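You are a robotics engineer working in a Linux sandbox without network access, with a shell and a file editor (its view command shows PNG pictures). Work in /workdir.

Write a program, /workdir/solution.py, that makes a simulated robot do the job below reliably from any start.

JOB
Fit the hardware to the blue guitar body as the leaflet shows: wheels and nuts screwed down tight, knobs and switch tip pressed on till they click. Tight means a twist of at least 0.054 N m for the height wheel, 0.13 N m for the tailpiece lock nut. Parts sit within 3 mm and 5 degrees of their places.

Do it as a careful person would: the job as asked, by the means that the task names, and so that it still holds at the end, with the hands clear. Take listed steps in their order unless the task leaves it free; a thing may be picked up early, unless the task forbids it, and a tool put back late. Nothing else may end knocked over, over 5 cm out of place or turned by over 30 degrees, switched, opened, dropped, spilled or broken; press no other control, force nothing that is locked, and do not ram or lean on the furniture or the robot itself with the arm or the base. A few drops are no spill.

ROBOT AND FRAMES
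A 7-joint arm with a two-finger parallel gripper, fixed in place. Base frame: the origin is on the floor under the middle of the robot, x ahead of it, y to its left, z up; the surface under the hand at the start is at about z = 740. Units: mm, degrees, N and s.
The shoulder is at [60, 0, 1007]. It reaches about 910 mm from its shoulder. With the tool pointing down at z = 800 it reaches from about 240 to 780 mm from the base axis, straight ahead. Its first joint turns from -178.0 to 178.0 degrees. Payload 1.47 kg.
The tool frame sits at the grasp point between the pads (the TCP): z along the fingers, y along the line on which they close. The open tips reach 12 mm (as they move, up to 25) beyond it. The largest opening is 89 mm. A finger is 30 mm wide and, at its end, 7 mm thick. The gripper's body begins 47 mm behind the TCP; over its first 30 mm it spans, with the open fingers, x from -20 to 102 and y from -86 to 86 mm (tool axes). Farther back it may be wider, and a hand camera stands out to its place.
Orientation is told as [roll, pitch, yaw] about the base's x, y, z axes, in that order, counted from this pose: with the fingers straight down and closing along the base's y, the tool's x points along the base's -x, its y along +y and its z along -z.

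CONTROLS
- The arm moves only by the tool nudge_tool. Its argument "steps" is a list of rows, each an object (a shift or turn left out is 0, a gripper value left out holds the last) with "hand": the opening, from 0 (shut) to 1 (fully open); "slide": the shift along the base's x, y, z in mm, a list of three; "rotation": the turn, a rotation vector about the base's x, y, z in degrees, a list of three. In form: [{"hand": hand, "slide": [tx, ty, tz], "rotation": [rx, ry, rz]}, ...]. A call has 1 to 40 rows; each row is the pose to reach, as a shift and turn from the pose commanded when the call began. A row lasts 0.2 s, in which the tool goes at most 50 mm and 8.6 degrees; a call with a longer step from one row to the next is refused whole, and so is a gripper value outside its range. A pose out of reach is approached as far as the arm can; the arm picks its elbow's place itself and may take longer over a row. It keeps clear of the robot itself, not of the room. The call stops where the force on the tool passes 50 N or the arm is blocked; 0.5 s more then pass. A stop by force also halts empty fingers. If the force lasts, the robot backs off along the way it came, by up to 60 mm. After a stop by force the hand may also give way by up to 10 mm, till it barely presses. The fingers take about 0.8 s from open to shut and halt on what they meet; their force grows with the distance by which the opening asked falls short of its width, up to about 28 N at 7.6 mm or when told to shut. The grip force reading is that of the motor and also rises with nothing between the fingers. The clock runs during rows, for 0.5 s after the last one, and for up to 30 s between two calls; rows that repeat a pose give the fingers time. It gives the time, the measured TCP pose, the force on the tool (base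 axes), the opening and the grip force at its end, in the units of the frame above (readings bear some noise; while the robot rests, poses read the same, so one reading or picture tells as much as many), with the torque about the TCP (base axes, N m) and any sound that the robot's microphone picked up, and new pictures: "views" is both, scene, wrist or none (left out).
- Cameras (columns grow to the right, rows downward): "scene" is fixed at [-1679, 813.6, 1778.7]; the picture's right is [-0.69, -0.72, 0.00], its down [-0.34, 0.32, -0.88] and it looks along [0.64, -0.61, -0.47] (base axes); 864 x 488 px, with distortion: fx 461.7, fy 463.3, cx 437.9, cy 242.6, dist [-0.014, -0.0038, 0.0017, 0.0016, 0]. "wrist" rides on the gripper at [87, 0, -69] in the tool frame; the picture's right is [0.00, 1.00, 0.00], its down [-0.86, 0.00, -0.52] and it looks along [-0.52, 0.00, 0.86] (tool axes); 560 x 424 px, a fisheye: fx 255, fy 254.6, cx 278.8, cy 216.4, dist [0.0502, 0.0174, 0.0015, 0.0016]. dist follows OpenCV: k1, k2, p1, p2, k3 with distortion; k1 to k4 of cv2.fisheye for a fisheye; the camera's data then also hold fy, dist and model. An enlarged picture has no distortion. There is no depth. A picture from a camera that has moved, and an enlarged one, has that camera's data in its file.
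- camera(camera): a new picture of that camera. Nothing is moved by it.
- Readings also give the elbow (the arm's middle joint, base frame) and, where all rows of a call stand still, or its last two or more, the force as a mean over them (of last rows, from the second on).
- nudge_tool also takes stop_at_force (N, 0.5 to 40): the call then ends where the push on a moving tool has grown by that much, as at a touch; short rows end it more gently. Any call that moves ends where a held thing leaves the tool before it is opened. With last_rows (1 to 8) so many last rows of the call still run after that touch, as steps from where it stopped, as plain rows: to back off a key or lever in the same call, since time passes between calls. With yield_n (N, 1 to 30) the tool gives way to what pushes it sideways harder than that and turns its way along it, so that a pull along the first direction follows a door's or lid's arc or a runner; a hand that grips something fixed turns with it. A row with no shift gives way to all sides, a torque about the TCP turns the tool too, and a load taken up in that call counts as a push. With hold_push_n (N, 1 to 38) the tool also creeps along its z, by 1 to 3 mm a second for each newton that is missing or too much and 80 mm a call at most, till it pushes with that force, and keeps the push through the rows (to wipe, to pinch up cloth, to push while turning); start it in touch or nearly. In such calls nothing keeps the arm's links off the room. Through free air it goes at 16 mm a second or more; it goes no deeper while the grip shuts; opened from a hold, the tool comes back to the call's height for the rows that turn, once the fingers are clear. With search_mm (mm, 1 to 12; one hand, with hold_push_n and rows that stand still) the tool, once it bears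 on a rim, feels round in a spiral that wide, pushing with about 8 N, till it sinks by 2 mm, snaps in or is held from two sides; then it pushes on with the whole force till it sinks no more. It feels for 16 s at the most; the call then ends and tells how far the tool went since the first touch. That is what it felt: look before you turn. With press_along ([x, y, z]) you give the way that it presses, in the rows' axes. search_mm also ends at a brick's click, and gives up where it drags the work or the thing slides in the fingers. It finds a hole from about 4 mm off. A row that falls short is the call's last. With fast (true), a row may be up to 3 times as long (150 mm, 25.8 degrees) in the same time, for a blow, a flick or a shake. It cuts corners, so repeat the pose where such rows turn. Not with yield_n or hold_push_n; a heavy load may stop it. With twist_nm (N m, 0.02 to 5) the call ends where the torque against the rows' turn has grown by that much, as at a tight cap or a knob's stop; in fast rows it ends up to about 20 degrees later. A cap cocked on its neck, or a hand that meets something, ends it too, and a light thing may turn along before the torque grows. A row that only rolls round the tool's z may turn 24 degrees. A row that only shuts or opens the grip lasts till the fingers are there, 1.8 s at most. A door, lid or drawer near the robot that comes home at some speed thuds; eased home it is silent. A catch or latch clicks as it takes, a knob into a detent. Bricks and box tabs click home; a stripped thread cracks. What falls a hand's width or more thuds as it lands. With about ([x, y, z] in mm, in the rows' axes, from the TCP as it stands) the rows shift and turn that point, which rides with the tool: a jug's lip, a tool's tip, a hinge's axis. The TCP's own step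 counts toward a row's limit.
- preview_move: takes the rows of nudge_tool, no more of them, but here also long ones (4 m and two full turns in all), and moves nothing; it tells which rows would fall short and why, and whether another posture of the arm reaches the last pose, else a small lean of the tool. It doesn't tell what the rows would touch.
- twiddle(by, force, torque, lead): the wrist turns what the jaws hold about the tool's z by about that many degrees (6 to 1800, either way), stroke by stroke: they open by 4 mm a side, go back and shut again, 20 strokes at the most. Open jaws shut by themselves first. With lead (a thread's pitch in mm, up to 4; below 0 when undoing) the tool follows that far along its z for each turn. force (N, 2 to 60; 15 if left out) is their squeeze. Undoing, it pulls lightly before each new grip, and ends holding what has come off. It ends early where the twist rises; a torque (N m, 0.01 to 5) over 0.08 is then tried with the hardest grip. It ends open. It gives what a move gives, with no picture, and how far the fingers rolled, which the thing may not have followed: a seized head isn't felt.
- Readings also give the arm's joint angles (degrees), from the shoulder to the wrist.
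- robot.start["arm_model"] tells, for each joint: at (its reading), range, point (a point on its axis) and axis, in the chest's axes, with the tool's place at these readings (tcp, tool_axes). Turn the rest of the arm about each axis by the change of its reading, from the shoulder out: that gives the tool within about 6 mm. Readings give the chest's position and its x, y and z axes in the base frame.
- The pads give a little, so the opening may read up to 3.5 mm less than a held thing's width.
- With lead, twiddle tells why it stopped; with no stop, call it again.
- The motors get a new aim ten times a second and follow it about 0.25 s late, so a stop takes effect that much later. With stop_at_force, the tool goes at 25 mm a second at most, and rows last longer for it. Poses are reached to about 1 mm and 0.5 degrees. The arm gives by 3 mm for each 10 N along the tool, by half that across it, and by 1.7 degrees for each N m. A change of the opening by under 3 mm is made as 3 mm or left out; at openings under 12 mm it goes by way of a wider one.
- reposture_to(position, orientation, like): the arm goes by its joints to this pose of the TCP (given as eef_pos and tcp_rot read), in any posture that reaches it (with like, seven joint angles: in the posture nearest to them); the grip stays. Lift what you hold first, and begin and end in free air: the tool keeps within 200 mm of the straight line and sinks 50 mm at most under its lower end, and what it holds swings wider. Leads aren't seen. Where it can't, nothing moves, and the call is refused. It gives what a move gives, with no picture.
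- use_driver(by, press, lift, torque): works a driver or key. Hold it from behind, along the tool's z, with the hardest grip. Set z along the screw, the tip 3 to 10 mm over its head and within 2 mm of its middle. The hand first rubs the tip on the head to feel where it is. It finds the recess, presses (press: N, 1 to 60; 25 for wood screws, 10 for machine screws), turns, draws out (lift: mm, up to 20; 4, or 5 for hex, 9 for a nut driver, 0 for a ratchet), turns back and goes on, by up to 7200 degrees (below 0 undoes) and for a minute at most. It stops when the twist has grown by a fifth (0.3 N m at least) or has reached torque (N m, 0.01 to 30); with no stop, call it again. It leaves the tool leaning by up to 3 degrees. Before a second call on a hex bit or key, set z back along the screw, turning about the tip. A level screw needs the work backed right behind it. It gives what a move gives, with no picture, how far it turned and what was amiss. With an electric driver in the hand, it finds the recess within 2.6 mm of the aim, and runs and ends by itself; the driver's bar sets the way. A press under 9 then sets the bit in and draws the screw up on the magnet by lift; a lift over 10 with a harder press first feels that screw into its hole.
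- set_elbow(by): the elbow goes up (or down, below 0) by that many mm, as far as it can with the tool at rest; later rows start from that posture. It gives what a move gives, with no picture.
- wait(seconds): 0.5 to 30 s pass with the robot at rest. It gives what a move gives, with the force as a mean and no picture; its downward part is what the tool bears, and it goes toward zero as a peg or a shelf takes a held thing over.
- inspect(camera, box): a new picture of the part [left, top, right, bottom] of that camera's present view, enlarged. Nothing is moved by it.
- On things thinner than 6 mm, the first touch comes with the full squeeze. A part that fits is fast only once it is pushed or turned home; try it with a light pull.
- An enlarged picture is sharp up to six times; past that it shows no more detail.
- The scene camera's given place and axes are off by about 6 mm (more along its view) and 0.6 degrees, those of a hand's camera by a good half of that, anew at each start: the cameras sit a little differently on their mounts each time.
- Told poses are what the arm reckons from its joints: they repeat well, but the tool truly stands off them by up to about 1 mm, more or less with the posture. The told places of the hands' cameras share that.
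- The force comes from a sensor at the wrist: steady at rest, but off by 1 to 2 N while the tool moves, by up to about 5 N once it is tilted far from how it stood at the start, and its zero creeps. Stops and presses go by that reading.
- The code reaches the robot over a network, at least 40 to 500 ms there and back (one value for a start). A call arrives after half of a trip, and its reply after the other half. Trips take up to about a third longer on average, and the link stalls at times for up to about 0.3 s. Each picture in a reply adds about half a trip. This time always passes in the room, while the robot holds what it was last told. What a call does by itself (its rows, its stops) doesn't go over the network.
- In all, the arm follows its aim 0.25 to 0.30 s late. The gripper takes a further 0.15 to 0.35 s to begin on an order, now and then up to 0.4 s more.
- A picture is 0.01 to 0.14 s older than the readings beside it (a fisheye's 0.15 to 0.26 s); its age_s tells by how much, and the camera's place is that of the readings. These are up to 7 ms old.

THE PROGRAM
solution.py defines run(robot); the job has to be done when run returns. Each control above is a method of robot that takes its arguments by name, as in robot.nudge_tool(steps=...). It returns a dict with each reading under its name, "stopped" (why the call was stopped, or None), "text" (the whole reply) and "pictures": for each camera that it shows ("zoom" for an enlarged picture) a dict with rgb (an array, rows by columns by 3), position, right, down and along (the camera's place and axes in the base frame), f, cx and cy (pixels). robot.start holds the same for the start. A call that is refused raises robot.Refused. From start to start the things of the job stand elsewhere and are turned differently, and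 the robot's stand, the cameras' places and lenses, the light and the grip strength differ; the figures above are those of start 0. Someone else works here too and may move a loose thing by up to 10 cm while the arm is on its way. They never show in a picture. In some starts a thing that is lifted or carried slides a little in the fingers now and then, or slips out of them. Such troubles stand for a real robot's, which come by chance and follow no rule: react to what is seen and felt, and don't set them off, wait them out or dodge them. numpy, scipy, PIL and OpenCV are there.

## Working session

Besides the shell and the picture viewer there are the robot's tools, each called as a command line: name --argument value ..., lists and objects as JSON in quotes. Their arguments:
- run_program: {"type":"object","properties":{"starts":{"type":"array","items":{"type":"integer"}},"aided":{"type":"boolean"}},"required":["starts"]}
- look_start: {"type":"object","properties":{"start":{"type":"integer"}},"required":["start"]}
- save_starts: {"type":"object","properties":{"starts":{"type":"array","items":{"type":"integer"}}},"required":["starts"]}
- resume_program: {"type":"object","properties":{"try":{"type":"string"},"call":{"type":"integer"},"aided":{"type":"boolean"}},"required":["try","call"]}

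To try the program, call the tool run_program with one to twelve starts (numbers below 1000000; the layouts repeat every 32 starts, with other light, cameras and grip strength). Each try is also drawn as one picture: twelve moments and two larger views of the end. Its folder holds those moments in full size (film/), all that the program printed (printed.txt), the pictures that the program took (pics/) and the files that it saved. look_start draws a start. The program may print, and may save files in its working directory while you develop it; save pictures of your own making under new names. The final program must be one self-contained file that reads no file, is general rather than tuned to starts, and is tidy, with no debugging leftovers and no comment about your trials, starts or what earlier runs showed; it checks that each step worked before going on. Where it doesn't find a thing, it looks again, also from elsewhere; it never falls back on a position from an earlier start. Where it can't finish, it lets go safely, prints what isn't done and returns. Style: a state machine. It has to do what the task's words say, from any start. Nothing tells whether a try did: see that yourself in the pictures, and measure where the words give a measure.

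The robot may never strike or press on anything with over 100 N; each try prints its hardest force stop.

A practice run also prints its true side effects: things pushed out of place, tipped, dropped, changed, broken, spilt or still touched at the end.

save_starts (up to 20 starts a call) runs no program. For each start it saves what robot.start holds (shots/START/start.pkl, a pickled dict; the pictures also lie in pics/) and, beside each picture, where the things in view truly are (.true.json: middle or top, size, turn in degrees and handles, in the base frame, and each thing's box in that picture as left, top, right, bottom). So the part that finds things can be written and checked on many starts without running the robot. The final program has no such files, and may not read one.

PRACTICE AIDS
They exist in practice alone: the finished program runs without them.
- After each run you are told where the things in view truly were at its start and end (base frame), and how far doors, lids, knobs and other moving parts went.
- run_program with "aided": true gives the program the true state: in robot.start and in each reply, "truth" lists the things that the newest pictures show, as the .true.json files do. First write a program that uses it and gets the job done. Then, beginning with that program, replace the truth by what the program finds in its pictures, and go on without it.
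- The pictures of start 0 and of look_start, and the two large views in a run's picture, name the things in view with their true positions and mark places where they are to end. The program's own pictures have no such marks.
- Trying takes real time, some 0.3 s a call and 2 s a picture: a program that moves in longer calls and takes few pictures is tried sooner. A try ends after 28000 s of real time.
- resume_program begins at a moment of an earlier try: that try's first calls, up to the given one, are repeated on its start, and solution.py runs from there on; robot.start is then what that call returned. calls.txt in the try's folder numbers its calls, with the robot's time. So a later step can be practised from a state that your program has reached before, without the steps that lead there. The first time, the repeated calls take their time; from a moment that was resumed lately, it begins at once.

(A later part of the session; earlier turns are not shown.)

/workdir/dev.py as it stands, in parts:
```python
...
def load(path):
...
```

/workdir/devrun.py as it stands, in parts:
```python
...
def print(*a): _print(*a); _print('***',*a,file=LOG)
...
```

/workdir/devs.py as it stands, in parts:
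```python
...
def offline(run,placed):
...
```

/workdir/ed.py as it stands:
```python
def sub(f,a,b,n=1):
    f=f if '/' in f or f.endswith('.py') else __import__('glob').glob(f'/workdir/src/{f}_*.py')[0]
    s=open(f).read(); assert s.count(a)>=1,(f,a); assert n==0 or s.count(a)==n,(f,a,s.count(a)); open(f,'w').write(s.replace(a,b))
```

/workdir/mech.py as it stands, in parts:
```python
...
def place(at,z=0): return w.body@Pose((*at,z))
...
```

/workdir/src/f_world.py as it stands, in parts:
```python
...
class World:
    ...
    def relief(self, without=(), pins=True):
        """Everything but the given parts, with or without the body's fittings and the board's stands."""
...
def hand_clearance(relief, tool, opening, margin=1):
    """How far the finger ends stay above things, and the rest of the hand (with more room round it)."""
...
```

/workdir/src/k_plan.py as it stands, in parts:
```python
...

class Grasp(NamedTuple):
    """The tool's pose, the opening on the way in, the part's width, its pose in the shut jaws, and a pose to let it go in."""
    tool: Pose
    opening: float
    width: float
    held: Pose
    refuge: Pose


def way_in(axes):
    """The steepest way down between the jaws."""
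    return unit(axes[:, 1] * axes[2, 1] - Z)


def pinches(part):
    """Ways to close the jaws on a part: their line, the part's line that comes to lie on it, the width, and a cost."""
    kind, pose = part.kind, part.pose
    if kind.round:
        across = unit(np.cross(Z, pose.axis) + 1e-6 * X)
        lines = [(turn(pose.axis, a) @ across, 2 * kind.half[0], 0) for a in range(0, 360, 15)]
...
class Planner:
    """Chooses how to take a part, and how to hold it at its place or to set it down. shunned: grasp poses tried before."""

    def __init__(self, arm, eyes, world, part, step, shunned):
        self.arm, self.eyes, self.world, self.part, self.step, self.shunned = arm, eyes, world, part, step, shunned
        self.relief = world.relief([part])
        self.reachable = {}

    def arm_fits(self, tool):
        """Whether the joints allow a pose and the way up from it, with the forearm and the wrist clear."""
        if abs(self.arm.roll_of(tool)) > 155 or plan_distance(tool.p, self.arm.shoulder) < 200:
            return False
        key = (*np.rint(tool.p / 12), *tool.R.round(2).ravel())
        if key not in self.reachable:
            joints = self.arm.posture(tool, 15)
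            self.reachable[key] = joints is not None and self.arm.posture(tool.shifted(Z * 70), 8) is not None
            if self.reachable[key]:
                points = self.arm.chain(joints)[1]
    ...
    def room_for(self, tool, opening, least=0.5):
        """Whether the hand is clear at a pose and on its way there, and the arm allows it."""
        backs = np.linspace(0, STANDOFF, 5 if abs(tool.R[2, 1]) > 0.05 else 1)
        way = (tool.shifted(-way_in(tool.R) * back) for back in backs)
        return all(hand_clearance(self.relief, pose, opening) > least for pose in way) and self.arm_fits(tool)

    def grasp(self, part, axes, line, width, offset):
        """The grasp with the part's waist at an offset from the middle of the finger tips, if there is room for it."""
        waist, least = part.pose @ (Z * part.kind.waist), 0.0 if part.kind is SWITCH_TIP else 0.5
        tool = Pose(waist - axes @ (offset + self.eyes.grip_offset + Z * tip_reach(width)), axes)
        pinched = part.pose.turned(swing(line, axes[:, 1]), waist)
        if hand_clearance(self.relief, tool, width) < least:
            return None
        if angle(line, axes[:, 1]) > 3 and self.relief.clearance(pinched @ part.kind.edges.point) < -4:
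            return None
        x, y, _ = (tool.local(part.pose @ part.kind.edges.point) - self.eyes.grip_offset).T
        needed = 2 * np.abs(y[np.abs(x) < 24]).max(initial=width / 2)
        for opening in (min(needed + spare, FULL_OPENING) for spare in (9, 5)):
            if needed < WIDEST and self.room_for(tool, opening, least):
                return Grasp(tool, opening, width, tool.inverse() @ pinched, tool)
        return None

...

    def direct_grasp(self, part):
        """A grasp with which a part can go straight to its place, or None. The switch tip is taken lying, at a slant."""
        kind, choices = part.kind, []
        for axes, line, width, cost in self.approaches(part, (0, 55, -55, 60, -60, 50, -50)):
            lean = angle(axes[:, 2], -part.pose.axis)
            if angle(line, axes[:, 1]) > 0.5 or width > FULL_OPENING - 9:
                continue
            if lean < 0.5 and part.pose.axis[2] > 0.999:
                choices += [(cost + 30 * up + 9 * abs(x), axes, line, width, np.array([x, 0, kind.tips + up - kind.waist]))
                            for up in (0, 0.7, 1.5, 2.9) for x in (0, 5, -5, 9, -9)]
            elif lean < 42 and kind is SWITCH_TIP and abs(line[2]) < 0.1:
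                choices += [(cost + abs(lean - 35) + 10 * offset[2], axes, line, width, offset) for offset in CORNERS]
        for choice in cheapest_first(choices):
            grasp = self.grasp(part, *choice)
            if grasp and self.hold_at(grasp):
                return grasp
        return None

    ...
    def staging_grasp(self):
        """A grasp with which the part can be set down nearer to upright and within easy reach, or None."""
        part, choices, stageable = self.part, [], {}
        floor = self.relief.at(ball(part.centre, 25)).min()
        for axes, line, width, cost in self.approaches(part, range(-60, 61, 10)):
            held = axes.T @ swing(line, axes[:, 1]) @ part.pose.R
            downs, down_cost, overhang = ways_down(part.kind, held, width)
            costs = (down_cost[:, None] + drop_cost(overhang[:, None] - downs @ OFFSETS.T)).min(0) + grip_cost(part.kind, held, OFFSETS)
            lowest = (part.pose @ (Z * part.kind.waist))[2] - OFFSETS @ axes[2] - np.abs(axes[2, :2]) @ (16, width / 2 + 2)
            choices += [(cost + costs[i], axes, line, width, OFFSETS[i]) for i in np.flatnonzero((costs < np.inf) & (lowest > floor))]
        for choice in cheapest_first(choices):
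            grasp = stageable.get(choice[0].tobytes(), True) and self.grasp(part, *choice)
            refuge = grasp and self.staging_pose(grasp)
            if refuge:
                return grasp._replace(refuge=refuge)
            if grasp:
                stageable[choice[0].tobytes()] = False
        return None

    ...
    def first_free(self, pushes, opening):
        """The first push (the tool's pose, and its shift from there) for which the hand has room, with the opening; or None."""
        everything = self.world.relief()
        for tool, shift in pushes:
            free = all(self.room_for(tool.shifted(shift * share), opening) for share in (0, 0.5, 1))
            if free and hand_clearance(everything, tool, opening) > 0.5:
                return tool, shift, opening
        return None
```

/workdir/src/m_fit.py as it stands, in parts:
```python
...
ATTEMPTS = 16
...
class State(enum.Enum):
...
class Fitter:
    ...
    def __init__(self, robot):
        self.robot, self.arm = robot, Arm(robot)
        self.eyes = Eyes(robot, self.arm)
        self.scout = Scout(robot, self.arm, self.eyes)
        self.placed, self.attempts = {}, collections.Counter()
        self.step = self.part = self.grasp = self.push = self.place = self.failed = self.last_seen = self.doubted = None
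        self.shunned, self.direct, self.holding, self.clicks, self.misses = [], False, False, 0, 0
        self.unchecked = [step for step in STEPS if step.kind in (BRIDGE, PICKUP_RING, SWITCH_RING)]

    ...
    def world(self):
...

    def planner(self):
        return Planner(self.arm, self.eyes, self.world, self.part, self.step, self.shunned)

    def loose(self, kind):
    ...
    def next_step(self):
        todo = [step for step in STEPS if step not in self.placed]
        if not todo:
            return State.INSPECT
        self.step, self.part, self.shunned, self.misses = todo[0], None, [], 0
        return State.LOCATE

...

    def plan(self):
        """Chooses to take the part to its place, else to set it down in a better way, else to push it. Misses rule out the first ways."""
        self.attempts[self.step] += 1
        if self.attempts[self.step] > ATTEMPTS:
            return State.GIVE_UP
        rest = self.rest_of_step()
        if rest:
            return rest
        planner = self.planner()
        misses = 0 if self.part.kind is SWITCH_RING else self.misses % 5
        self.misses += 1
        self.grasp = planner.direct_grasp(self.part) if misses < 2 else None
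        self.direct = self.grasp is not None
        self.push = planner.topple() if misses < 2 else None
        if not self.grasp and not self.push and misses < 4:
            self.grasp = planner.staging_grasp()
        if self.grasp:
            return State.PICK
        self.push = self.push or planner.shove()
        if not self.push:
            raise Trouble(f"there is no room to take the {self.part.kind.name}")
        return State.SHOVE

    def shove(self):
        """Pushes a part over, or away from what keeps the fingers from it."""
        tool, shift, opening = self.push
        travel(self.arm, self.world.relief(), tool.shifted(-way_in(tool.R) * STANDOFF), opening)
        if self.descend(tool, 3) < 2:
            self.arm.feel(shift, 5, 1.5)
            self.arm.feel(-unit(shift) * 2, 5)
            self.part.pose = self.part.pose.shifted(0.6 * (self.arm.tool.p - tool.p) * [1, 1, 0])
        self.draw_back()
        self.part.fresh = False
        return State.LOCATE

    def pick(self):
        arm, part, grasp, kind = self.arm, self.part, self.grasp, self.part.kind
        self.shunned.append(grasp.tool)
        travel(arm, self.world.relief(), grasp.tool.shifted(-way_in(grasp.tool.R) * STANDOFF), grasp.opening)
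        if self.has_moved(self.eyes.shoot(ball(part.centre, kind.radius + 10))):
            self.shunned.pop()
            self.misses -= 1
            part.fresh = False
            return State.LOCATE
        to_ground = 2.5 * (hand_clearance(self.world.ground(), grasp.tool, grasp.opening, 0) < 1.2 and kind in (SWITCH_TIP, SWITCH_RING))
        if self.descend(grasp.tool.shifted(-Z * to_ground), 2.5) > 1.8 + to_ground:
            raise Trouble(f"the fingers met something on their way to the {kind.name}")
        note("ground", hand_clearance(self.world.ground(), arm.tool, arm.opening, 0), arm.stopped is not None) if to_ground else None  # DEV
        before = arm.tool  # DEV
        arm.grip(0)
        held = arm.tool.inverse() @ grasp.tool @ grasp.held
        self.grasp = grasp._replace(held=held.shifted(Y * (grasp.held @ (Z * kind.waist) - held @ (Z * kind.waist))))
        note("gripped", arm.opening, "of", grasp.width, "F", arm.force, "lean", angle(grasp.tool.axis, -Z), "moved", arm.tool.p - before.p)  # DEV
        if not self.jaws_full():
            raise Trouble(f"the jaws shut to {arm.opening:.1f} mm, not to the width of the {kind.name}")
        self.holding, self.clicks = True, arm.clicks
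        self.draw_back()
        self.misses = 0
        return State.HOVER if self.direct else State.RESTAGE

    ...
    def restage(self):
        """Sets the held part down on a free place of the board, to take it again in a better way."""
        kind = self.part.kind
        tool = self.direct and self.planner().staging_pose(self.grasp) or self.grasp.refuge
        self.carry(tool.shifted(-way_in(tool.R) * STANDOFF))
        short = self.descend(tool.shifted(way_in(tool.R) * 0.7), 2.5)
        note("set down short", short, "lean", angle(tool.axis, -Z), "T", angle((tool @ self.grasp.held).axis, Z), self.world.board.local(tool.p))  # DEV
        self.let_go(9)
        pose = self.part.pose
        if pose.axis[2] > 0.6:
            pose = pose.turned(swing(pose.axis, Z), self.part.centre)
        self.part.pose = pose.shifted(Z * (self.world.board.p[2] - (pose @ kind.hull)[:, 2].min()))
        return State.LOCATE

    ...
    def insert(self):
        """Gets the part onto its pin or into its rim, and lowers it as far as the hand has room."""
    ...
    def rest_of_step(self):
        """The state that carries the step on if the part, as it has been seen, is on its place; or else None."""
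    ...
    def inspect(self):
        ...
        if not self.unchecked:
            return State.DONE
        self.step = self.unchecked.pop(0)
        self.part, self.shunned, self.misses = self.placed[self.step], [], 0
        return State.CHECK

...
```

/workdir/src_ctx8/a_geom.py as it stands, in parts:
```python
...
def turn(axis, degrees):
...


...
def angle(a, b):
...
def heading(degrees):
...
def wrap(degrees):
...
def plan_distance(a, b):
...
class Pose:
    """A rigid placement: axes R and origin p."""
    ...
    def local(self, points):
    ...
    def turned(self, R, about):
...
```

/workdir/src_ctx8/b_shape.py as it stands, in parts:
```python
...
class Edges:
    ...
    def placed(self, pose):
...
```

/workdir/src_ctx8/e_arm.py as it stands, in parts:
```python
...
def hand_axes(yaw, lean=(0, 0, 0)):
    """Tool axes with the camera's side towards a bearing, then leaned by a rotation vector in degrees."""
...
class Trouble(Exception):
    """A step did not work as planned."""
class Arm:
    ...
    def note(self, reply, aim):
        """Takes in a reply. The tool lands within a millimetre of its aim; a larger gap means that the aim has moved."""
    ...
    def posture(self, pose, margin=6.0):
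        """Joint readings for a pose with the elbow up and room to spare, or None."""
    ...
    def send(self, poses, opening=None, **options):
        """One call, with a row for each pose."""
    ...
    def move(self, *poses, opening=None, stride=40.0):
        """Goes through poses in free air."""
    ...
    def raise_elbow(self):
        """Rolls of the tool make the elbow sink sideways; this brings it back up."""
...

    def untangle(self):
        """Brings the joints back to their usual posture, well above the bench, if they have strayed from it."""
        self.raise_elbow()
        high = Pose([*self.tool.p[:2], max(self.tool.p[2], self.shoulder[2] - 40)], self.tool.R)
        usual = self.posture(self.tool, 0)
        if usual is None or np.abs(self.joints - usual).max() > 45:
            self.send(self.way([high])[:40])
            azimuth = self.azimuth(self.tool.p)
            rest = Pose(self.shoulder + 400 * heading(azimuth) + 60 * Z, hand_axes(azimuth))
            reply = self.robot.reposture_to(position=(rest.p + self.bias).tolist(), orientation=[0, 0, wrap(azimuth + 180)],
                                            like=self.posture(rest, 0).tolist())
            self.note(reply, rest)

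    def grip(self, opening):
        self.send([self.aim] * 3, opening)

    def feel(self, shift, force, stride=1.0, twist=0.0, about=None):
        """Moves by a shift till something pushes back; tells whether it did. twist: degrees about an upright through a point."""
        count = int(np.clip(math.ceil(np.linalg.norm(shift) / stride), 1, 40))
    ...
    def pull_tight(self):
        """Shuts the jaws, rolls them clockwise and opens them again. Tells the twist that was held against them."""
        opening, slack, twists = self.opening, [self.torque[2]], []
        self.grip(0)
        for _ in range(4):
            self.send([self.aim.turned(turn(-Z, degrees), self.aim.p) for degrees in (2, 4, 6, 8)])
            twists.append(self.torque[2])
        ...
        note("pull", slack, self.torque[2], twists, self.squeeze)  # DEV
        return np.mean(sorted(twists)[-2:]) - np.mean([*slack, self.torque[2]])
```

```bash
cd /workdir; grep -n "Trouble" runs/030_start165/log.txt | cut -c1-330 | head -12; n=$(grep -n "set_elbow" runs/030_start165/trace.txt | tail -20 | head -1 | cut -d: -f1); sed -n "$((n-14)),$((n+8))p" runs/030_start165/trace.txt | cut -c1-250; python3 - <<'P'
import pickle,numpy as np
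s=pickle.load(open('/workdir/shots/5/start.pkl','rb')); print(s['arm_model'])
P
```

```text
146:  yaw (-159.0, 816.0)*** Trouble in SCREW: the lock nut does not come tight
308:*** Trouble in HOVER: it found no way there; nothing moved
310:*** Trouble in RECOVER: it found no way there; nothing moved
312:*** Trouble in RECOVER: it found no way there; nothing moved
314:*** Trouble in RECOVER: it found no way there; nothing moved
316:*** Trouble in RECOVER: it found no way there; nothing moved
318:*** Trouble in RECOVER: it found no way there; nothing moved
320:*** Trouble in RECOVER: it found no way there; nothing moved
322:*** Trouble in RECOVER: it found no way there; nothing moved
324:*** Trouble in RECOVER: it found no way there; nothing moved
326:*** Trouble in RECOVER: it found no way there; nothing moved
328:*** Trouble in RECOVER: it found no way there; nothing moved
932 2736.1 PICK switch ring nudge_tool (13, None, [-0.0, 0.1, 32.0], [0.0, 0.0, 0.0]) 12 -> [531.1, 15.2, 815.4] [0.1, -0.3, -173.5] F [-1.9, -0.3, -0.1] w 33.7 j [19.4, -7.7, 1.0] 
933 2740.8 HOVER switch ring nudge_tool (19, None, [-231.4, 492.1, 51.0], [-0.1, 0.1, 60.1]) -> [299.2, 507.2, 866.8] [0.1, 0.0, -113.3] F [-2.1, -0.4, 0.2] w 33.7 j [43.2, -24.4, 14.1] 
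934 2742.4 HOVER switch ring set_elbow 300 -> [299.5, 506.9, 866.9] [0.1, 0.0, -113.4] F [-1.9, -0.5, 0.1] w 33.7 j [2.8, -1.5, -0.9] 
936 2744.6 INSERT switch ring nudge_tool (5, None, [-0.2, 0.2, 0.0], [-0.1, 0.1, -25.0]) -> [299.3, 507.1, 867.0] [0.1, -0.2, -138.4] F [-1.8, -0.2, 0.1] w 33.7 j [-0.4, 0.2, 23.0] 
937 2750.9 INSERT switch ring nudge_tool (28, None, [0.0, 0.0, -40.9], [0.0, 0.0, 0.0]) 3 -> [299.4, 507.7, 826.3] [0.1, -0.3, -138.4] F [-1.6, -0.1, 0.4] w 33.7 j [-0.1, 0.1, 23.1] 
938 2753.0 INSERT switch ring nudge_tool (7, None, [-0.0, -0.1, -3.1], [0.0, 0.0, 0.0]) 3 -> [299.3, 507.3, 822.7] [0.1, -0.3, -138.4] F [-1.7, -0.1, 0.2] w 33.7 j [-0.1, 0.1, 23.1] 
939 2754.2 INSERT switch ring nudge_tool (2, None, [0.0, 0.0, -1.0], [0.0, 0.0, 0.0]) 4.8999999999999995 -> [299.3, 507.7, 821.9] [0.1, -0.2, -138.4] F [-1.7, -0.2, 0.3] w 33.7 j [-0.1, 0.1, 23.1] 
940 2756.0 INSERT switch ring nudge_tool (3, 0.43307086614173224, [0.0, 0.0, 0.0], [0.0, 0.0, 0.0]) -> [299.2, 507.7, 821.9] [0.1, -0.3, -138.4] F [-1.8, -0.3, 0.5] w 38.7 j [-0.1, 0.1, 23.1] 
941 2759.3 INSERT switch ring nudge_tool (13, None, [-0.0, 0.0, 32.0], [0.0, 0.0, 0.0]) 12 -> [299.8, 507.5, 854.1] [0.1, -0.2, -138.4] F [-2.1, -0.4, 0.4] w 38.7 j [0.1, 0.0, 23.1] 
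942 2761.5 CHECK switch ring nudge_tool (3, 1.0, [0.0, 0.0, 0.0], [0.0, 0.0, 0.0]) -> [299.8, 507.6, 854.1] [0.1, -0.2, -138.4] F [-2.0, -0.4, 0.3] w 88.4 j [0.1, 0.0, 23.1] 
943 2763.5 CHECK switch ring nudge_tool (6, None, [-11.5, -5.2, 60.5], [0.2, -0.1, -2.7]) -> [287.7, 502.1, 914.6] [0.0, -0.1, -141.1] F [-1.8, -0.1, 0.3] w 88.4 j [0.5, -0.1, 26.8] 
945 2766.0 CHECK switch ring nudge_tool (7, None, [-106.5, -44.6, -0.0], [0.0, -0.0, 18.4]) -> [181.2, 457.8, 914.6] [-0.1, 0.2, -122.6] F [-1.5, 0.0, 0.4] w 88.4 j [6.8, -0.6, 18.2] 
947 2769.2 CHECK switch ring nudge_tool (11, None, [49.1, -45.9, -0.0], [-0.0, 0.0, -42.9]) -> [230.7, 412.0, 914.8] [-0.1, -0.2, -165.2] F [-1.9, -0.1, 0.4] w 88.4 j [3.5, 0.3, 52.4] 
949 2776.7 PICK switch tip nudge_tool (25, 0.2137232845894263, [243.9, -413.7, -101.9], [49.5, -33.5, 75.9]) -> [474.7, -1.8, 812.5] [0.1, 54.9, -82.5] F [-2.2, -0.1, 1.0] w 18.7 j [-117.8, 7.2, -120.6] 
950 2778.6 PICK switch tip set_elbow 300 -> [474.3, -1.8, 812.8] [0.3, 54.9, -82.4] F [-2.2, -0.1, 0.7] w 18.7 j [-174.7, 45.0, -148.9] 
952 2784.0 PICK switch tip nudge_tool (21, None, [-0.0, -0.0, -31.5], [0.0, 0.0, 0.0]) 2.5 -> [474.4, -2.0, 780.7] [0.1, 54.9, -82.5] F [-2.1, -0.4, 0.7] w 18.7 j [-148.3, 32.8, -142.4] 
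953 2785.8 PICK switch tip nudge_tool (6, None, [0.0, 0.0, -2.9], [0.0, 0.0, 0.0]) 2.5 -> [474.7, -2.2, 779.8] [0.1, 54.9, -82.5] F [-2.3, -0.2, 1.3] w 18.7 j [-148.2, 32.7, -142.4] stopped in row 5: the force on the tool changed by as much a
954 2787.7 PICK switch tip nudge_tool (3, 0.0, [0.0, 0.0, 0.0], [0.0, 0.0, 0.0]) -> [474.7, -2.2, 779.8] [0.1, 54.9, -82.5] F [-2.4, -0.2, 0.9] w 9.7 j [-148.2, 32.7, -142.4] 
955 2791.1 PICK switch tip nudge_tool (13, None, [-0.0, -0.0, 32.0], [0.0, 0.0, 0.0]) 12 -> [474.5, -2.3, 811.7] [0.1, 54.9, -82.6] F [-1.8, -0.3, 0.5] w 9.7 j [-145.6, 33.1, -140.4] 
956 2792.6 HOVER switch tip set_elbow 300 -> [474.6, -2.4, 811.6] [0.1, 54.9, -82.5] F [-2.1, -0.3, 0.6] w 9.7 j [-156.3, 38.1, -144.1] 
957 2794.1 HOVER switch tip nudge_tool (4, None, [0.1, -0.3, 155.3], [-0.0, -0.0, 0.0]) -> [474.1, -2.2, 966.8] [0.0, 54.8, -82.6] F [-2.1, -0.5, 0.9] w 9.7 j [-145.6, 39.8, -132.9] 
959 2795.4 RECOVER switch tip set_elbow 300 -> [474.4, -2.4, 967.0] [0.1, 54.9, -82.6] F [-2.2, -0.3, 0.7] w 9.7 j [-145.6, 39.8, -133.0] 
960 2796.3 RECOVER switch tip nudge_tool (1, None, [-0.1, -0.0, 0.0], [0.0, -0.0, -0.1]) -> [474.4, -2.4, 967.0] [0.1, 54.9, -82.6] F [-2.1, -0.4, 0.6] w 9.7 j [-145.6, 39.8, -133.0] 
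{'at': [69.77, -40.88, -30.93, 120.91, -19.74, 95.34, -136.44], 'range': [[-175.0, 175.0], [-116.0, 118.0], [-175.0, 175.0], [-3.0, 181.0], [-175.0, 175.0], [-95.0, 178.0], [-175.0, 175.0]], 'point': [[60.0, 0.0, 0.0], [60.0, 0.0, 0.0], [-6.3, -179.9, 221.5], [30.8, -157.3, 251.0], [291.3, 53.6, 355.6], [291.3, 53.6, 355.6], [346.5, 106.0, 258.6]], 'axis': [[0.0, 0.0, 1.0], [-0.9383, 0.3459, 0.0], [-0.2264, -0.6141, 0.7561], [-0.6705, 0.6613, 0.3364], [0.7225, 0.6851, 0.0933], [-0.6881, 0.7256, 0.0001], [0.0001, 0.0002, -1.0]], 'slides': [False, False, False, False, False, False, False], 'tcp': [346.5, 106.0, 108.8], 'tool_axes': [[-1.0, 0.0014, -0.0001], [0.0014, 1.0, 0.0002], [0.0001, 0.0002, -1.0]]}
```

```bash
cd /workdir; cp -r src src_ctx9; export OMP_NUM_THREADS=1 OPENBLAS_NUM_THREADS=1; grep -n "plan\|Trouble" runs/030_start161/log.txt | tail -22 | head -8 | cut -c1-160; cat > /tmp/a.py <<'P'
from devs import *
F=offline('030_start161',7)
w=F.world
for p in w.parts: print(p.kind.name,w.board.local(p.centre).round(1),p.fitted,round(angle(p.pose.axis,Z)),round(plan_distance(p.centre,F.arm.shoulder)))
P
cp /tmp/a.py t_x.py; ./py t_x.py; cat src/b_shape.py | sed -n 1,96p
```

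```text
52:  plan [ 330.1 -126.    11.2] T0 true [-0.1 -1.  -0.9] 0
67:  plan [-370.5 -147.6    6. ] T0 true [ 0.8 -0.8 -1.1] 0
78:  plan [-463.7 -163.9   -5.8] T0 true [ 0.4 -1.  -0.3] 0
84:  plan [-245.5 -100.     6.7] T0 true [ 0.7 -1.4  0.1] 0
88:  plan [-210.   -42.8    6.2] T0 true [ 0.6 -0.4  0.6] 0
99:  plan [261.  182.5  -7.1] T0
100:*** Trouble in PLAN: there is no room to take the lock nut
102:  plan [260.9 182.6  -7.5] T0 true [-0.2 -0.9 -1.1] 0
# ---------------------------------------------------------------- shapes


class Edges:
    """Points on a shape's edges, with tangents and the normals of the two faces that meet there.

    Each shows where it is part of the outline; one with a crease weight also shows on the inside.
    """

    def __init__(self, rows):
        self.rows = rows = np.asarray(rows, float).reshape(-1, 13)
        self.point, self.tangent = rows[:, 0:3], rows[:, 3:6]
        self.face1, self.face2, self.crease = rows[:, 6:9], rows[:, 9:12], rows[:, 12]

    def __add__(self, other):
        return Edges(np.vstack([self.rows, other.rows]))

    def placed(self, pose):
        turned = [v @ pose.R.T for v in (self.tangent, self.face1, self.face2)]
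        return Edges(np.column_stack([pose @ self.point, *turned, self.crease]))


def rounded_path(half, sides):
    """Points round a rectangle (which may shrink to a line or a point), with outward normals."""
    angles = (np.arange(sides) * 360 / sides).reshape(4, -1)
    points, normals = [], []
    for quarter, sign in zip(angles, ((1, 1), (-1, 1), (-1, -1), (1, -1))):
        for a in [*quarter, quarter[0] + 90]:
            points.append([sign[0] * half[0], sign[1] * half[1], 0.0])
            normals.append(heading(a))
    return np.array(points), np.array(normals)


def swept_edges(path, normals, profile, pitch, upright=0.0):
    """Edges of a profile of (offset, height, crease) points swept round a closed path."""
    rings = [path + r * normals + z * Z for r, z, _ in profile]
    along = np.roll(rings[int(np.argmax([r for r, _, _ in profile]))], -1, 0)
    along = along - rings[int(np.argmax([r for r, _, _ in profile]))]
    keep = np.linalg.norm(along, axis=1) > 1e-6
    outward = unit(np.cross(along[keep], Z))
    slopes = [(0.0, -1.0)] + [unit([b[1] - a[1], a[0] - b[0]]) for a, b in zip(profile, profile[1:])] + [(0.0, 1.0)]
    faces = [outward * nr + nz * Z for nr, nz in slopes]
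    rows = []
    for k, ring in enumerate(rings):
        start, step = ring[keep], np.roll(ring, -1, 0)[keep] - ring[keep]
        ends = np.cumsum(np.linalg.norm(step, axis=1))
        count = max(12, int(ends[-1] / pitch))
        for s in (np.arange(count) + 0.5) * ends[-1] / count:
            i = int(np.searchsorted(ends, s))
            at = start[i] + step[i] - unit(step[i]) * (ends[i] - s)
            rows.append([*at, *unit(step[i]), *faces[k][i], *faces[k + 1][i], profile[k][2]])
        if k + 1 < len(rings) and profile[k + 1][1] != profile[k][1]:
            rise = rings[k + 1][keep] - start
            count = int(np.linalg.norm(rise[0]) / pitch + 0.3)
            for i in range(len(start)):
                for s in (np.arange(count) + 0.5) / max(count, 1):
                    rows.append([*(start[i] + s * rise[i]), *unit(rise[i]), *faces[k + 1][i], *faces[k + 1][i - 1], upright])
    return Edges(rows)


def marking(at, radius, half=(0, 0), facing=1, pitch=1.2, weight=1.0):
    """A closed line drawn on a flat face that looks up (facing 1) or down (-1)."""
    edges = swept_edges(*rounded_path(half, 32), [(radius, 0, weight)], pitch).placed(Pose(at))
    edges.face1[:] = edges.face2[:] = facing * Z
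    return edges


class Solid:
    """A profile of (radius, height, crease) points swept round a rectangle of the given half sizes."""

    def __init__(self, profile, half=(0, 0), at=(0, 0, 0), sides=32):
        self.profile, self.half, self.at, self.sides = profile, np.array(half, float), np.array(at, float), sides
        self.radii, self.heights = np.array(profile, float)[:, :2].T

    def edges(self, pitch):
        return swept_edges(*rounded_path(self.half, self.sides), self.profile, pitch).placed(Pose(self.at))

    def distance(self, points):
        """About how far points lie outside (below 0: inside)."""
        q = points - self.at
        over = np.abs(q[..., :2]) - self.half
        side = np.linalg.norm(np.maximum(over, 0), axis=-1) + np.minimum(over.max(-1), 0)
        side = side - np.interp(q[..., 2], self.heights, self.radii)
        end = np.maximum(self.heights[0] - q[..., 2], q[..., 2] - self.heights[-1])
        return np.hypot(np.maximum(side, 0), np.maximum(end, 0)) + np.minimum(np.maximum(side, end), 0)

    def hull(self):
        path, normals = rounded_path(self.half, 24)
        return np.vstack([path + r * normals + z * Z for r, z, _ in self.profile]) + self.at


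def block(low, high):
    low, high = np.array(low, float), np.array(high, float)
    return Solid([(0.01, low[2], 1), (0.01, high[2], 1)], (high - low)[:2] / 2, [*(low + high)[:2] / 2, 0])

Traceback (most recent call last):
  File "/workdir/t_x.py", line 2, in <module>
    F=offline('030_start161',7)
  File "/workdir/devs.py", line 17, in offline
    C=pickle.load(open(f'/workdir/runs/{run}/ckpt.pkl','rb')); c=[c for c in C.values() if c['state']=='NEXT_STEP' and len(c['placed'])==placed][-1]
                                                                 ~~~~~~~~~~~~~~~~~~~~~~~~~~~~~~~~~~~~~~~~~~~~~~~~~~~~~~~~~~~~~~~~~~~~~~~~~~~~~~~^^^^
IndexError: list index out of range
```

```bash
cd /workdir; cat > /tmp/e.py <<'P'
import sys; sys.path.insert(0,'/workdir')
from ed import sub
# G
sub('e','''        for _ in range(4):
            self.send([self.aim.turned(turn(-Z, degrees), self.aim.p) for degrees in (2, 4, 6, 8)])''','''        for _ in range(8):
            self.send([self.aim.turned(turn(-Z, degrees), self.aim.p) for degrees in (2, 4, 6)])''')
sub('e','return np.mean(sorted(twists)[-2:]) - np.mean([*slack, self.torque[2]])','return max(twists) - np.mean([slack, self.torque[2]])')
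sub('e','opening, slack, twists = self.opening, [self.torque[2]], []','opening, slack, twists = self.opening, self.torque[2], []')
sub('e','Tells the twist that was held against them.','Tells the greatest twist that was held against them.')
# E
s=open('/workdir/src/e_arm.py').read()
a=s.index('    def untangle'); b=s.index('    def grip(')
s=s[:a]+'''    def untangle(self):
        """Brings the joints back to their usual posture, well above the bench, if they have strayed from it and can return."""
        self.raise_elbow()
        usual = self.posture(self.tool, 0)
        if usual is not None and np.abs(self.joints - usual).max() < 45:
            return
        azimuth = self.azimuth(self.tool.p)
        high = Pose([*self.tool.p[:2], max(self.tool.p[2], self.shoulder[2] - 40)], self.tool.R)
        rest = Pose(self.shoulder + 485 * heading(azimuth) + 25 * Z, hand_axes(azimuth))
        goal = dict(position=(rest.p + self.bias).tolist(), orientation=[0, 0, wrap(azimuth + 180)], like=self.posture(rest, 0).tolist())
        for start in (high, rest):
            with contextlib.suppress(Trouble):
                self.move(start)
            with contextlib.suppress(self.robot.Refused):
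                self.note(self.robot.reposture_to(**goal), rest)
                break

'''+s[b:]
open('/workdir/src/e_arm.py','w').write(s)
P
python3 /tmp/e.py; sed -n 1,200p src/c_vision.py
```

```text
# ---------------------------------------------------------------- pictures and edge fitting


def sample(image, uv):
    """Values of an image at an array of pixel positions."""
    flat = np.asarray(uv, np.float32).reshape(-1, 2)
    padded = np.vstack([flat, np.zeros((-len(flat) % 512 + 512, 2), np.float32)]).reshape(-1, 512, 2)
    values = cv2.remap(image, padded, None, cv2.INTER_LINEAR, borderMode=cv2.BORDER_CONSTANT)
    return values.reshape(-1, *image.shape[2:])[:len(flat)].reshape(*uv.shape[:-1], *image.shape[2:])


class View:
    """An enlarged picture (a pinhole one) with its camera, and where its edges are."""

    def __init__(self, picture, seat, mount, opening):
        self.rgb = np.ascontiguousarray(picture["rgb"])
        self.f, self.centre = picture["f"], np.array([picture["cx"], picture["cy"]])
        axes = np.array([picture["right"], picture["down"], picture["along"]]).T
        self.told = Pose(picture["position"], Rotation.from_matrix(axes).as_matrix())
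        self.camera, self.tool, self.opening = self.told @ mount, self.told @ seat.inverse(), opening
        self.tensors = {}

    def project(self, points):
        q = self.camera.local(points)
        return self.centre + self.f * q[..., :2] / np.maximum(q[..., 2:], 1.0)

    def on_level(self, uv, z):
        """Where the rays through pixels meet the level z."""
        flat = (np.asarray(uv, float) - self.centre) / self.f
        rays = np.concatenate([flat, np.ones_like(flat[..., :1])], -1) @ self.camera.R.T
        return self.camera.p + rays * (z - self.camera.p[2]) / np.minimum(rays[..., 2:], -1e-3)

    def scale(self, point):
        """Pixels for each millimetre at a point."""
        return self.f / max(self.camera.local(point)[2], 1.0)

    def shows(self, uv):
        return ((uv > 3) & (uv < np.subtract(self.rgb.shape[1::-1], 4))).all(-1)

    def behind_hand(self, points):
        return behind_hand(self.tool.local(points), self.tool.local(self.camera.p), self.opening)

    def tensor(self, blur):
        """Colour gradients as (xx - yy, 2 xy), in units of the weakest edge that counts."""
        if blur not in self.tensors:
            image = cv2.GaussianBlur(np.sqrt(self.rgb.astype(np.float32) + 12), (0, 0), blur)
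            gx, gy = (cv2.Sobel(image, cv2.CV_32F, *d) * blur / 8 for d in ((1, 0), (0, 1)))
            floor = 3.0 * math.sqrt(np.percentile((gx * gx + gy * gy).sum(2)[::3, ::3], 35)) + 0.1
            self.tensors[blur] = np.dstack([(gx * gx - gy * gy).sum(2), 2 * (gx * gy).sum(2)]) / floor ** 2
        return self.tensors[blur]

    def contrast(self, uv, normal, blur):
        """Strength of the edge across the given normals at pixels."""
        t = sample(self.tensor(blur), uv)
        nx, ny = normal[..., 0], normal[..., 1]
        along = t[..., 0] * (nx * nx - ny * ny) + t[..., 1] * 2 * nx * ny
        return np.sqrt(np.maximum(3 * along - 2 * np.hypot(t[..., 0], t[..., 1]), 0))


def projected_edges(edges, pose, view):
    """The edge points that would show if nothing stood before them, with their pixels, normals there and weights."""
    sight = unit(pose.local(view.camera.p) - edges.point)
    a, b, end_on = (np.einsum("ij,ij->i", sight, v) for v in (edges.face1, edges.face2, edges.tangent))
    weight = np.where(a * b < 0, 1.0, edges.crease * (np.minimum(a, b) > 0.12)) * (np.abs(end_on) < 0.96)
    index = np.flatnonzero(weight)
    points = pose @ edges.point[index]
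    uv = view.project(points)
    along = view.project(points + 0.2 * edges.tangent[index] @ pose.R.T) - uv
    return points, uv, unit(along[:, ::-1] * [1, -1]), weight[index]


def match_edges(edges, pose, view, reach, hidden=None, shift=(0, 0)):
    """For each edge point that shows: where it is, its normal in the picture, and the way to the best edge near it."""
    points, uv, normal, weight = projected_edges(edges, pose, view)
    uv = uv + shift
    keep = view.shows(uv)
    if hidden is not None and keep.any():
        keep[keep] = ~hidden(points[keep], view)
    points, uv, normal, weight = points[keep], uv[keep], normal[keep], weight[keep]
    scale = view.scale(points.mean(0)) if len(points) else 1.0
    span = max(reach * scale, 2.5)
    blur = 1.2 if span < 14 else 2.4
    steps = np.linspace(-span, span, 2 * int(span / blur * 1.3 + 1) + 1)
    strength = view.contrast(uv[:, None] + steps[:, None] * normal[:, None], normal[:, None], blur)
    left, mid, right = strength[:, :-2], strength[:, 1:-1], strength[:, 2:]
    merit = (mid >= left) * (mid > right) * mid ** 2 / (mid ** 2 + 1.5) * (1 + 0.1 * np.log1p(mid))
    merit *= 1 - 0.6 * np.abs(steps[1:-1]) / span
    rows, best = np.arange(len(points)), merit.argmax(1)
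    l, m, r = left[rows, best], mid[rows, best], right[rows, best]
    gap = steps[best + 1] + (steps[1] - steps[0]) * np.clip(0.5 * (l - r) / (l - 2 * m + r - 1e-9), -0.5, 0.5)
    found = (merit[rows, best] > 0) * m ** 2 / (m ** 2 + 1.5)
    return points, normal, gap, found, weight, scale


def edge_equations(points, normal, view, about):
    """How each gap closes as the shape moves (shift, turn about a point) and as the camera does."""
    q = view.camera.local(points)
    pull = np.column_stack([normal, -(normal * q[:, :2]).sum(1) / q[:, 2]]) * view.f / q[:, 2:]
    world = pull @ view.camera.R.T
    return np.hstack([world, np.cross(points - about, world)]), -np.hstack([pull, np.cross(q, pull)])


def trust(gap, found, weight, reach, scale):
    """Weights of matched edges, such that stray ones count for little."""
    spread = max(0.35 * reach * scale, 0.7)
    return weight * found / (1 + (gap / spread) ** 2) ** 2 / spread ** 2


def fit_pose(edges, pose, views, reaches, slack, hidden=None, axes=np.eye(3)):
    """Moves a shape till its edges lie on those in the views.

    slack: how far (mm along, degrees about the given axes) the shape is thought to be from where it starts.
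    """
    prior, both = pose, np.kron(np.eye(2), axes)
    stiffness = both @ np.diag(8 / np.r_[slack[:3], np.radians(slack[3:])] ** 2) @ both.T
    for reach in reaches:
        H, g = stiffness.copy(), stiffness @ np.r_[prior.p - pose.p, np.radians(turn_vector(prior.R @ pose.R.T))]
        for view in views:
            points, normal, gap, found, weight, scale = match_edges(edges, pose, view, reach, hidden)
            J = edge_equations(points, normal, view, pose.p)[0]
            w = trust(gap, found, weight, reach, scale)
            H += J.T @ (J * w[:, None])
            g += J.T @ (w * gap)
        step = np.linalg.solve(H, g)
        pose = Pose(pose.p + step[:3], spin(step[3:]) @ pose.R)
    return pose


def agreement(edges, pose, views, hidden=None, within=0.3):
    """The share of a shape's visible edges that the views show, and how many points that rests on."""
    good = total = 0.0
    for view in views:
        _, _, gap, found, weight, scale = match_edges(edges, pose, view, 3 * within, hidden)
        good += (weight * np.minimum(1.25 * found, 1) / (1 + (gap / max(within * scale, 1.0)) ** 4)).sum()
        total += weight.sum()
    return good / (total + 5), total


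class EdgeMap:
    """Where a view has edges in each of eight directions, in hundredths on a coarse grid. Known edges count neither way."""

    EVEN = 0.45

    def __init__(self, view, cell, span, known=()):
        self.view, self.cell, self.span = view, cell, span
        t = view.tensor(1.2)
        size = 2 * np.hypot(t[..., 0], t[..., 1])
        maps = []
        for a in np.arange(8) * np.pi / 4:
            power = np.maximum(3 * (t[..., 0] * math.cos(a) + t[..., 1] * math.sin(a)) - size, 0)
            found = cv2.dilate(power / (power + 1.5), np.ones((cell + 1,) * 2, np.uint8))[::cell, ::cell]
            maps.append(cv2.GaussianBlur(found, (0, 0), 0.6) - self.EVEN)
        self.maps = np.rint(100 * np.array(maps)).astype(np.int8)
        for edges, pose in known:
            self.discount(edges, pose)
        padded = np.pad(self.maps, ((0, 0), (2 * span,) * 2, (2 * span,) * 2))
        self.windows = np.lib.stride_tricks.sliding_window_view(padded, (2 * span + 1,) * 2, (1, 2))

    def places(self, edges, pose, border):
        """Direction, row, column and weight of the edge points that face the view and lie in it or its border."""
        points, uv, normal, weight = projected_edges(edges, pose, self.view)
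        column, row = np.rint(uv / self.cell).astype(int).T + border
        keep = (np.minimum(row, column) >= 0) & (row < self.maps.shape[1] + 2 * border) & (column < self.maps.shape[2] + 2 * border)
        direction = np.rint(np.arctan2(normal[:, 1], normal[:, 0]) * 8 / np.pi).astype(int) % 8
        return direction[keep], row[keep], column[keep], weight[keep], points[keep]

    def discount(self, edges, pose):
        direction, row, column, _, points = self.places(edges, pose, 0)
        if len(points):
            mask = np.zeros(self.maps.shape, np.uint8)
            for nearby in (-1, 0, 1):
                mask[(direction + nearby) % 8, row, column] = 1
            radius = 1 + round(2.0 * self.view.scale(points.mean(0)) / self.cell)
            mask = np.array([cv2.dilate(m, np.ones((2 * radius + 1,) * 2, np.uint8)) for m in mask])
            self.maps[mask > 0] = np.minimum(self.maps[mask > 0], 0)

    def scores(self, edges, pose, hidden=None):
        """How well a shape's edges are met, for each shift by whole cells."""
        direction, row, column, weight, points = self.places(edges, pose, self.span)
        if hidden is not None:
            weight = weight * ~hidden(points, self.view)
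        return np.einsum("i,ijk->jk", weight.astype(np.float32), self.windows[direction, row, column])

    def best_shift(self, edges, pose, hidden=None):
        """The shift in pixels that lays a shape best on the edges."""
        scores = self.scores(edges, pose, hidden)
        return (np.array(np.unravel_index(scores.argmax(), scores.shape))[::-1] - self.span) * self.cell
```

```bash
cd /workdir; cat > /tmp/e.py <<'P'
import sys; sys.path.insert(0,'/workdir')
from ed import sub
# planner
sub('k','''class Grasp(NamedTuple):
    """The tool's pose, the opening on the way in, the part's width, its pose in the shut jaws, and a pose to let it go in."""
    tool: Pose
    opening: float
    width: float
    held: Pose
    refuge: Pose
''','''class Grasp(NamedTuple):
    """The tool's pose, the opening on the way in, the part's width, its pose in the shut jaws, and a pose to let it go in.

    direct: the part can go straight to its place.
    """
    tool: Pose
    opening: float
    width: float
    held: Pose
    refuge: Pose
    direct: bool = True


class Push(NamedTuple):
    """The tool's pose, its shift from there, and the opening."""
    tool: Pose
    shift: np.ndarray
    opening: float
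''')
sub('k','''    """Chooses how to take a part, and how to hold it at its place or to set it down. shunned: grasp poses tried before."""

    def __init__(self, arm, eyes, world, part, step, shunned):
        self.arm, self.eyes, self.world, self.part, self.step, self.shunned = arm, eyes, world, part, step, shunned
        self.relief = world.relief([part])
''','''    """Chooses how to take a part, and how to hold it at its place or to set it down.

    shunned: grasp poses tried before; margin: the room to be left round the finger ends.
    """

    def __init__(self, arm, eyes, world, part, step, shunned, margin):
        self.arm, self.eyes, self.world, self.part, self.step, self.shunned = arm, eyes, world, part, step, shunned
        self.relief, self.margin = world.relief([part]), margin
''')
sub('k','all(hand_clearance(self.relief, pose, opening) > least for pose in way)','all(hand_clearance(self.relief, pose, opening, self.margin) > least for pose in way)')
sub('k','if hand_clearance(self.relief, tool, width) < least:','if hand_clearance(self.relief, tool, width, self.margin) < least:')
sub('k','''    def direct_grasp(self, part):
        """A grasp with which a part can go straight to its place, or None. The switch tip is taken lying, at a slant."""
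        kind, choices = part.kind, []
''','''    def direct_grasp(self, part=None):
        """A grasp with which the part can go straight to its place, or None. The switch tip is taken lying, at a slant."""
        part = part or self.part
        kind, choices = part.kind, []
''')
sub('k','return grasp._replace(refuge=refuge)','return grasp._replace(refuge=refuge, direct=False)')
sub('k','''        """The first push (the tool's pose, and its shift from there) for which the hand has room, with the opening; or None."""''','''        """The first push for which the hand has room, or None."""''')
sub('k','return tool, shift, opening','return Push(tool, shift, opening)')
# fitter
sub('m','''        self.placed, self.attempts = {}, collections.Counter()
        self.step = self.part = self.grasp = self.push = self.place = self.failed = self.last_seen = self.doubted = None
        self.shunned, self.direct, self.holding, self.clicks, self.misses = [], False, False, 0, 0
''','''        self.placed, self.attempts = {}, collections.Counter()
        self.step = self.part = self.grasp = self.push = self.place = self.failed = self.last_seen = self.doubted = None
        self.shunned, self.misses, self.holding, self.clicks = [], [], False, 0
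''')
sub('m','''    def planner(self):
        return Planner(self.arm, self.eyes, self.world, self.part, self.step, self.shunned)
''','''    def planner(self, margin=1):
        return Planner(self.arm, self.eyes, self.world, self.part, self.step, self.shunned, margin)
''')
sub('m','self.step, self.part, self.shunned, self.misses = todo[0], None, [], 0','self.step, self.part, self.shunned, self.misses = todo[0], None, [], []')
sub('m','self.part, self.shunned, self.misses = self.placed[self.step], [], 0','self.part, self.shunned, self.misses = self.placed[self.step], [], []')
s=open('/workdir/src/m_fit.py').read()
a=s.index('    def plan(self)'); b=s.index('    def shove(self)')
s=s[:a]+'''    def plan(self):
        """Chooses the first way to deal with the part that is open. A way that has been missed twice goes to the back."""
        self.attempts[self.step] += 1
        if self.attempts[self.step] > ATTEMPTS:
            return State.GIVE_UP
        rest = self.rest_of_step()
        if rest:
            return rest
        roomy, tight = self.planner(), self.planner(-1)
        ways = [roomy.direct_grasp, roomy.topple, roomy.staging_grasp, roomy.shove, tight.direct_grasp, tight.staging_grasp, tight.shove]
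        for way in sorted(range(len(ways)), key=lambda way: self.misses.count(way) // 2):
            choice = ways[way]()
            if choice:
                self.misses.append(way)
                note("way", way)  # DEV
                self.grasp, self.push = (choice, None) if isinstance(choice, Grasp) else (None, choice)
                return State.PICK if self.grasp else State.SHOVE
        raise Trouble(f"there is no room to take the {self.part.kind.name}")

'''+s[b:]
open('/workdir/src/m_fit.py','w').write(s)
sub('m','''            self.shunned.pop()
            self.misses -= 1
''','''            del self.shunned[-1], self.misses[-1]
''')
sub('m','''        self.misses = 0
        return State.HOVER if self.direct else State.RESTAGE''','''        self.misses = []
        return State.HOVER if grasp.direct else State.RESTAGE''')
sub('m','tool = self.direct and self.planner()','tool = self.grasp.direct and self.planner()')
P
python3 /tmp/e.py; grep -n "direct\b" src/m_fit.py; cat devck.py; grep -n "Planner(" *.py
```

```text
212:        return State.HOVER if grasp.direct else State.RESTAGE
228:        tool = self.grasp.direct and self.planner().staging_pose(self.grasp) or self.grasp.refuge
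def restore(F,c):
    K={k.name:k for ks in SHAPES for k in ks}
    w=World(Pose(*c['body'])); w.board=Pose(*c['board']); w.leaflet=Pose(*c['leaflet']); w.clutter=c['clutter']
    for name,p,fitted in c['parts']:
        q=Part(K[name],Pose(*p)); q.fitted=fitted; w.parts.append(q)
    F.scout.world=w; F.placed={STEPS[i]:w.parts[j] for i,j in c['placed'].items()}
    for s,p in F.placed.items(): p.fast=bool(s.lead or s.clicks)
    F.eyes.seat=Pose(*c['seat']); F.eyes.mount=Pose(*c['mount']); F.eyes.grip_offset=c['goff']; F.arm.bias=c['bias']
    return F
solution.py:1770:        return Planner(self.arm, self.eyes, self.world, self.part, self.step, self.shunned)
t_plan.py:31:            P=Planner(arm,eyes,w,p,st,[]); g=P.direct_grasp(p)
```

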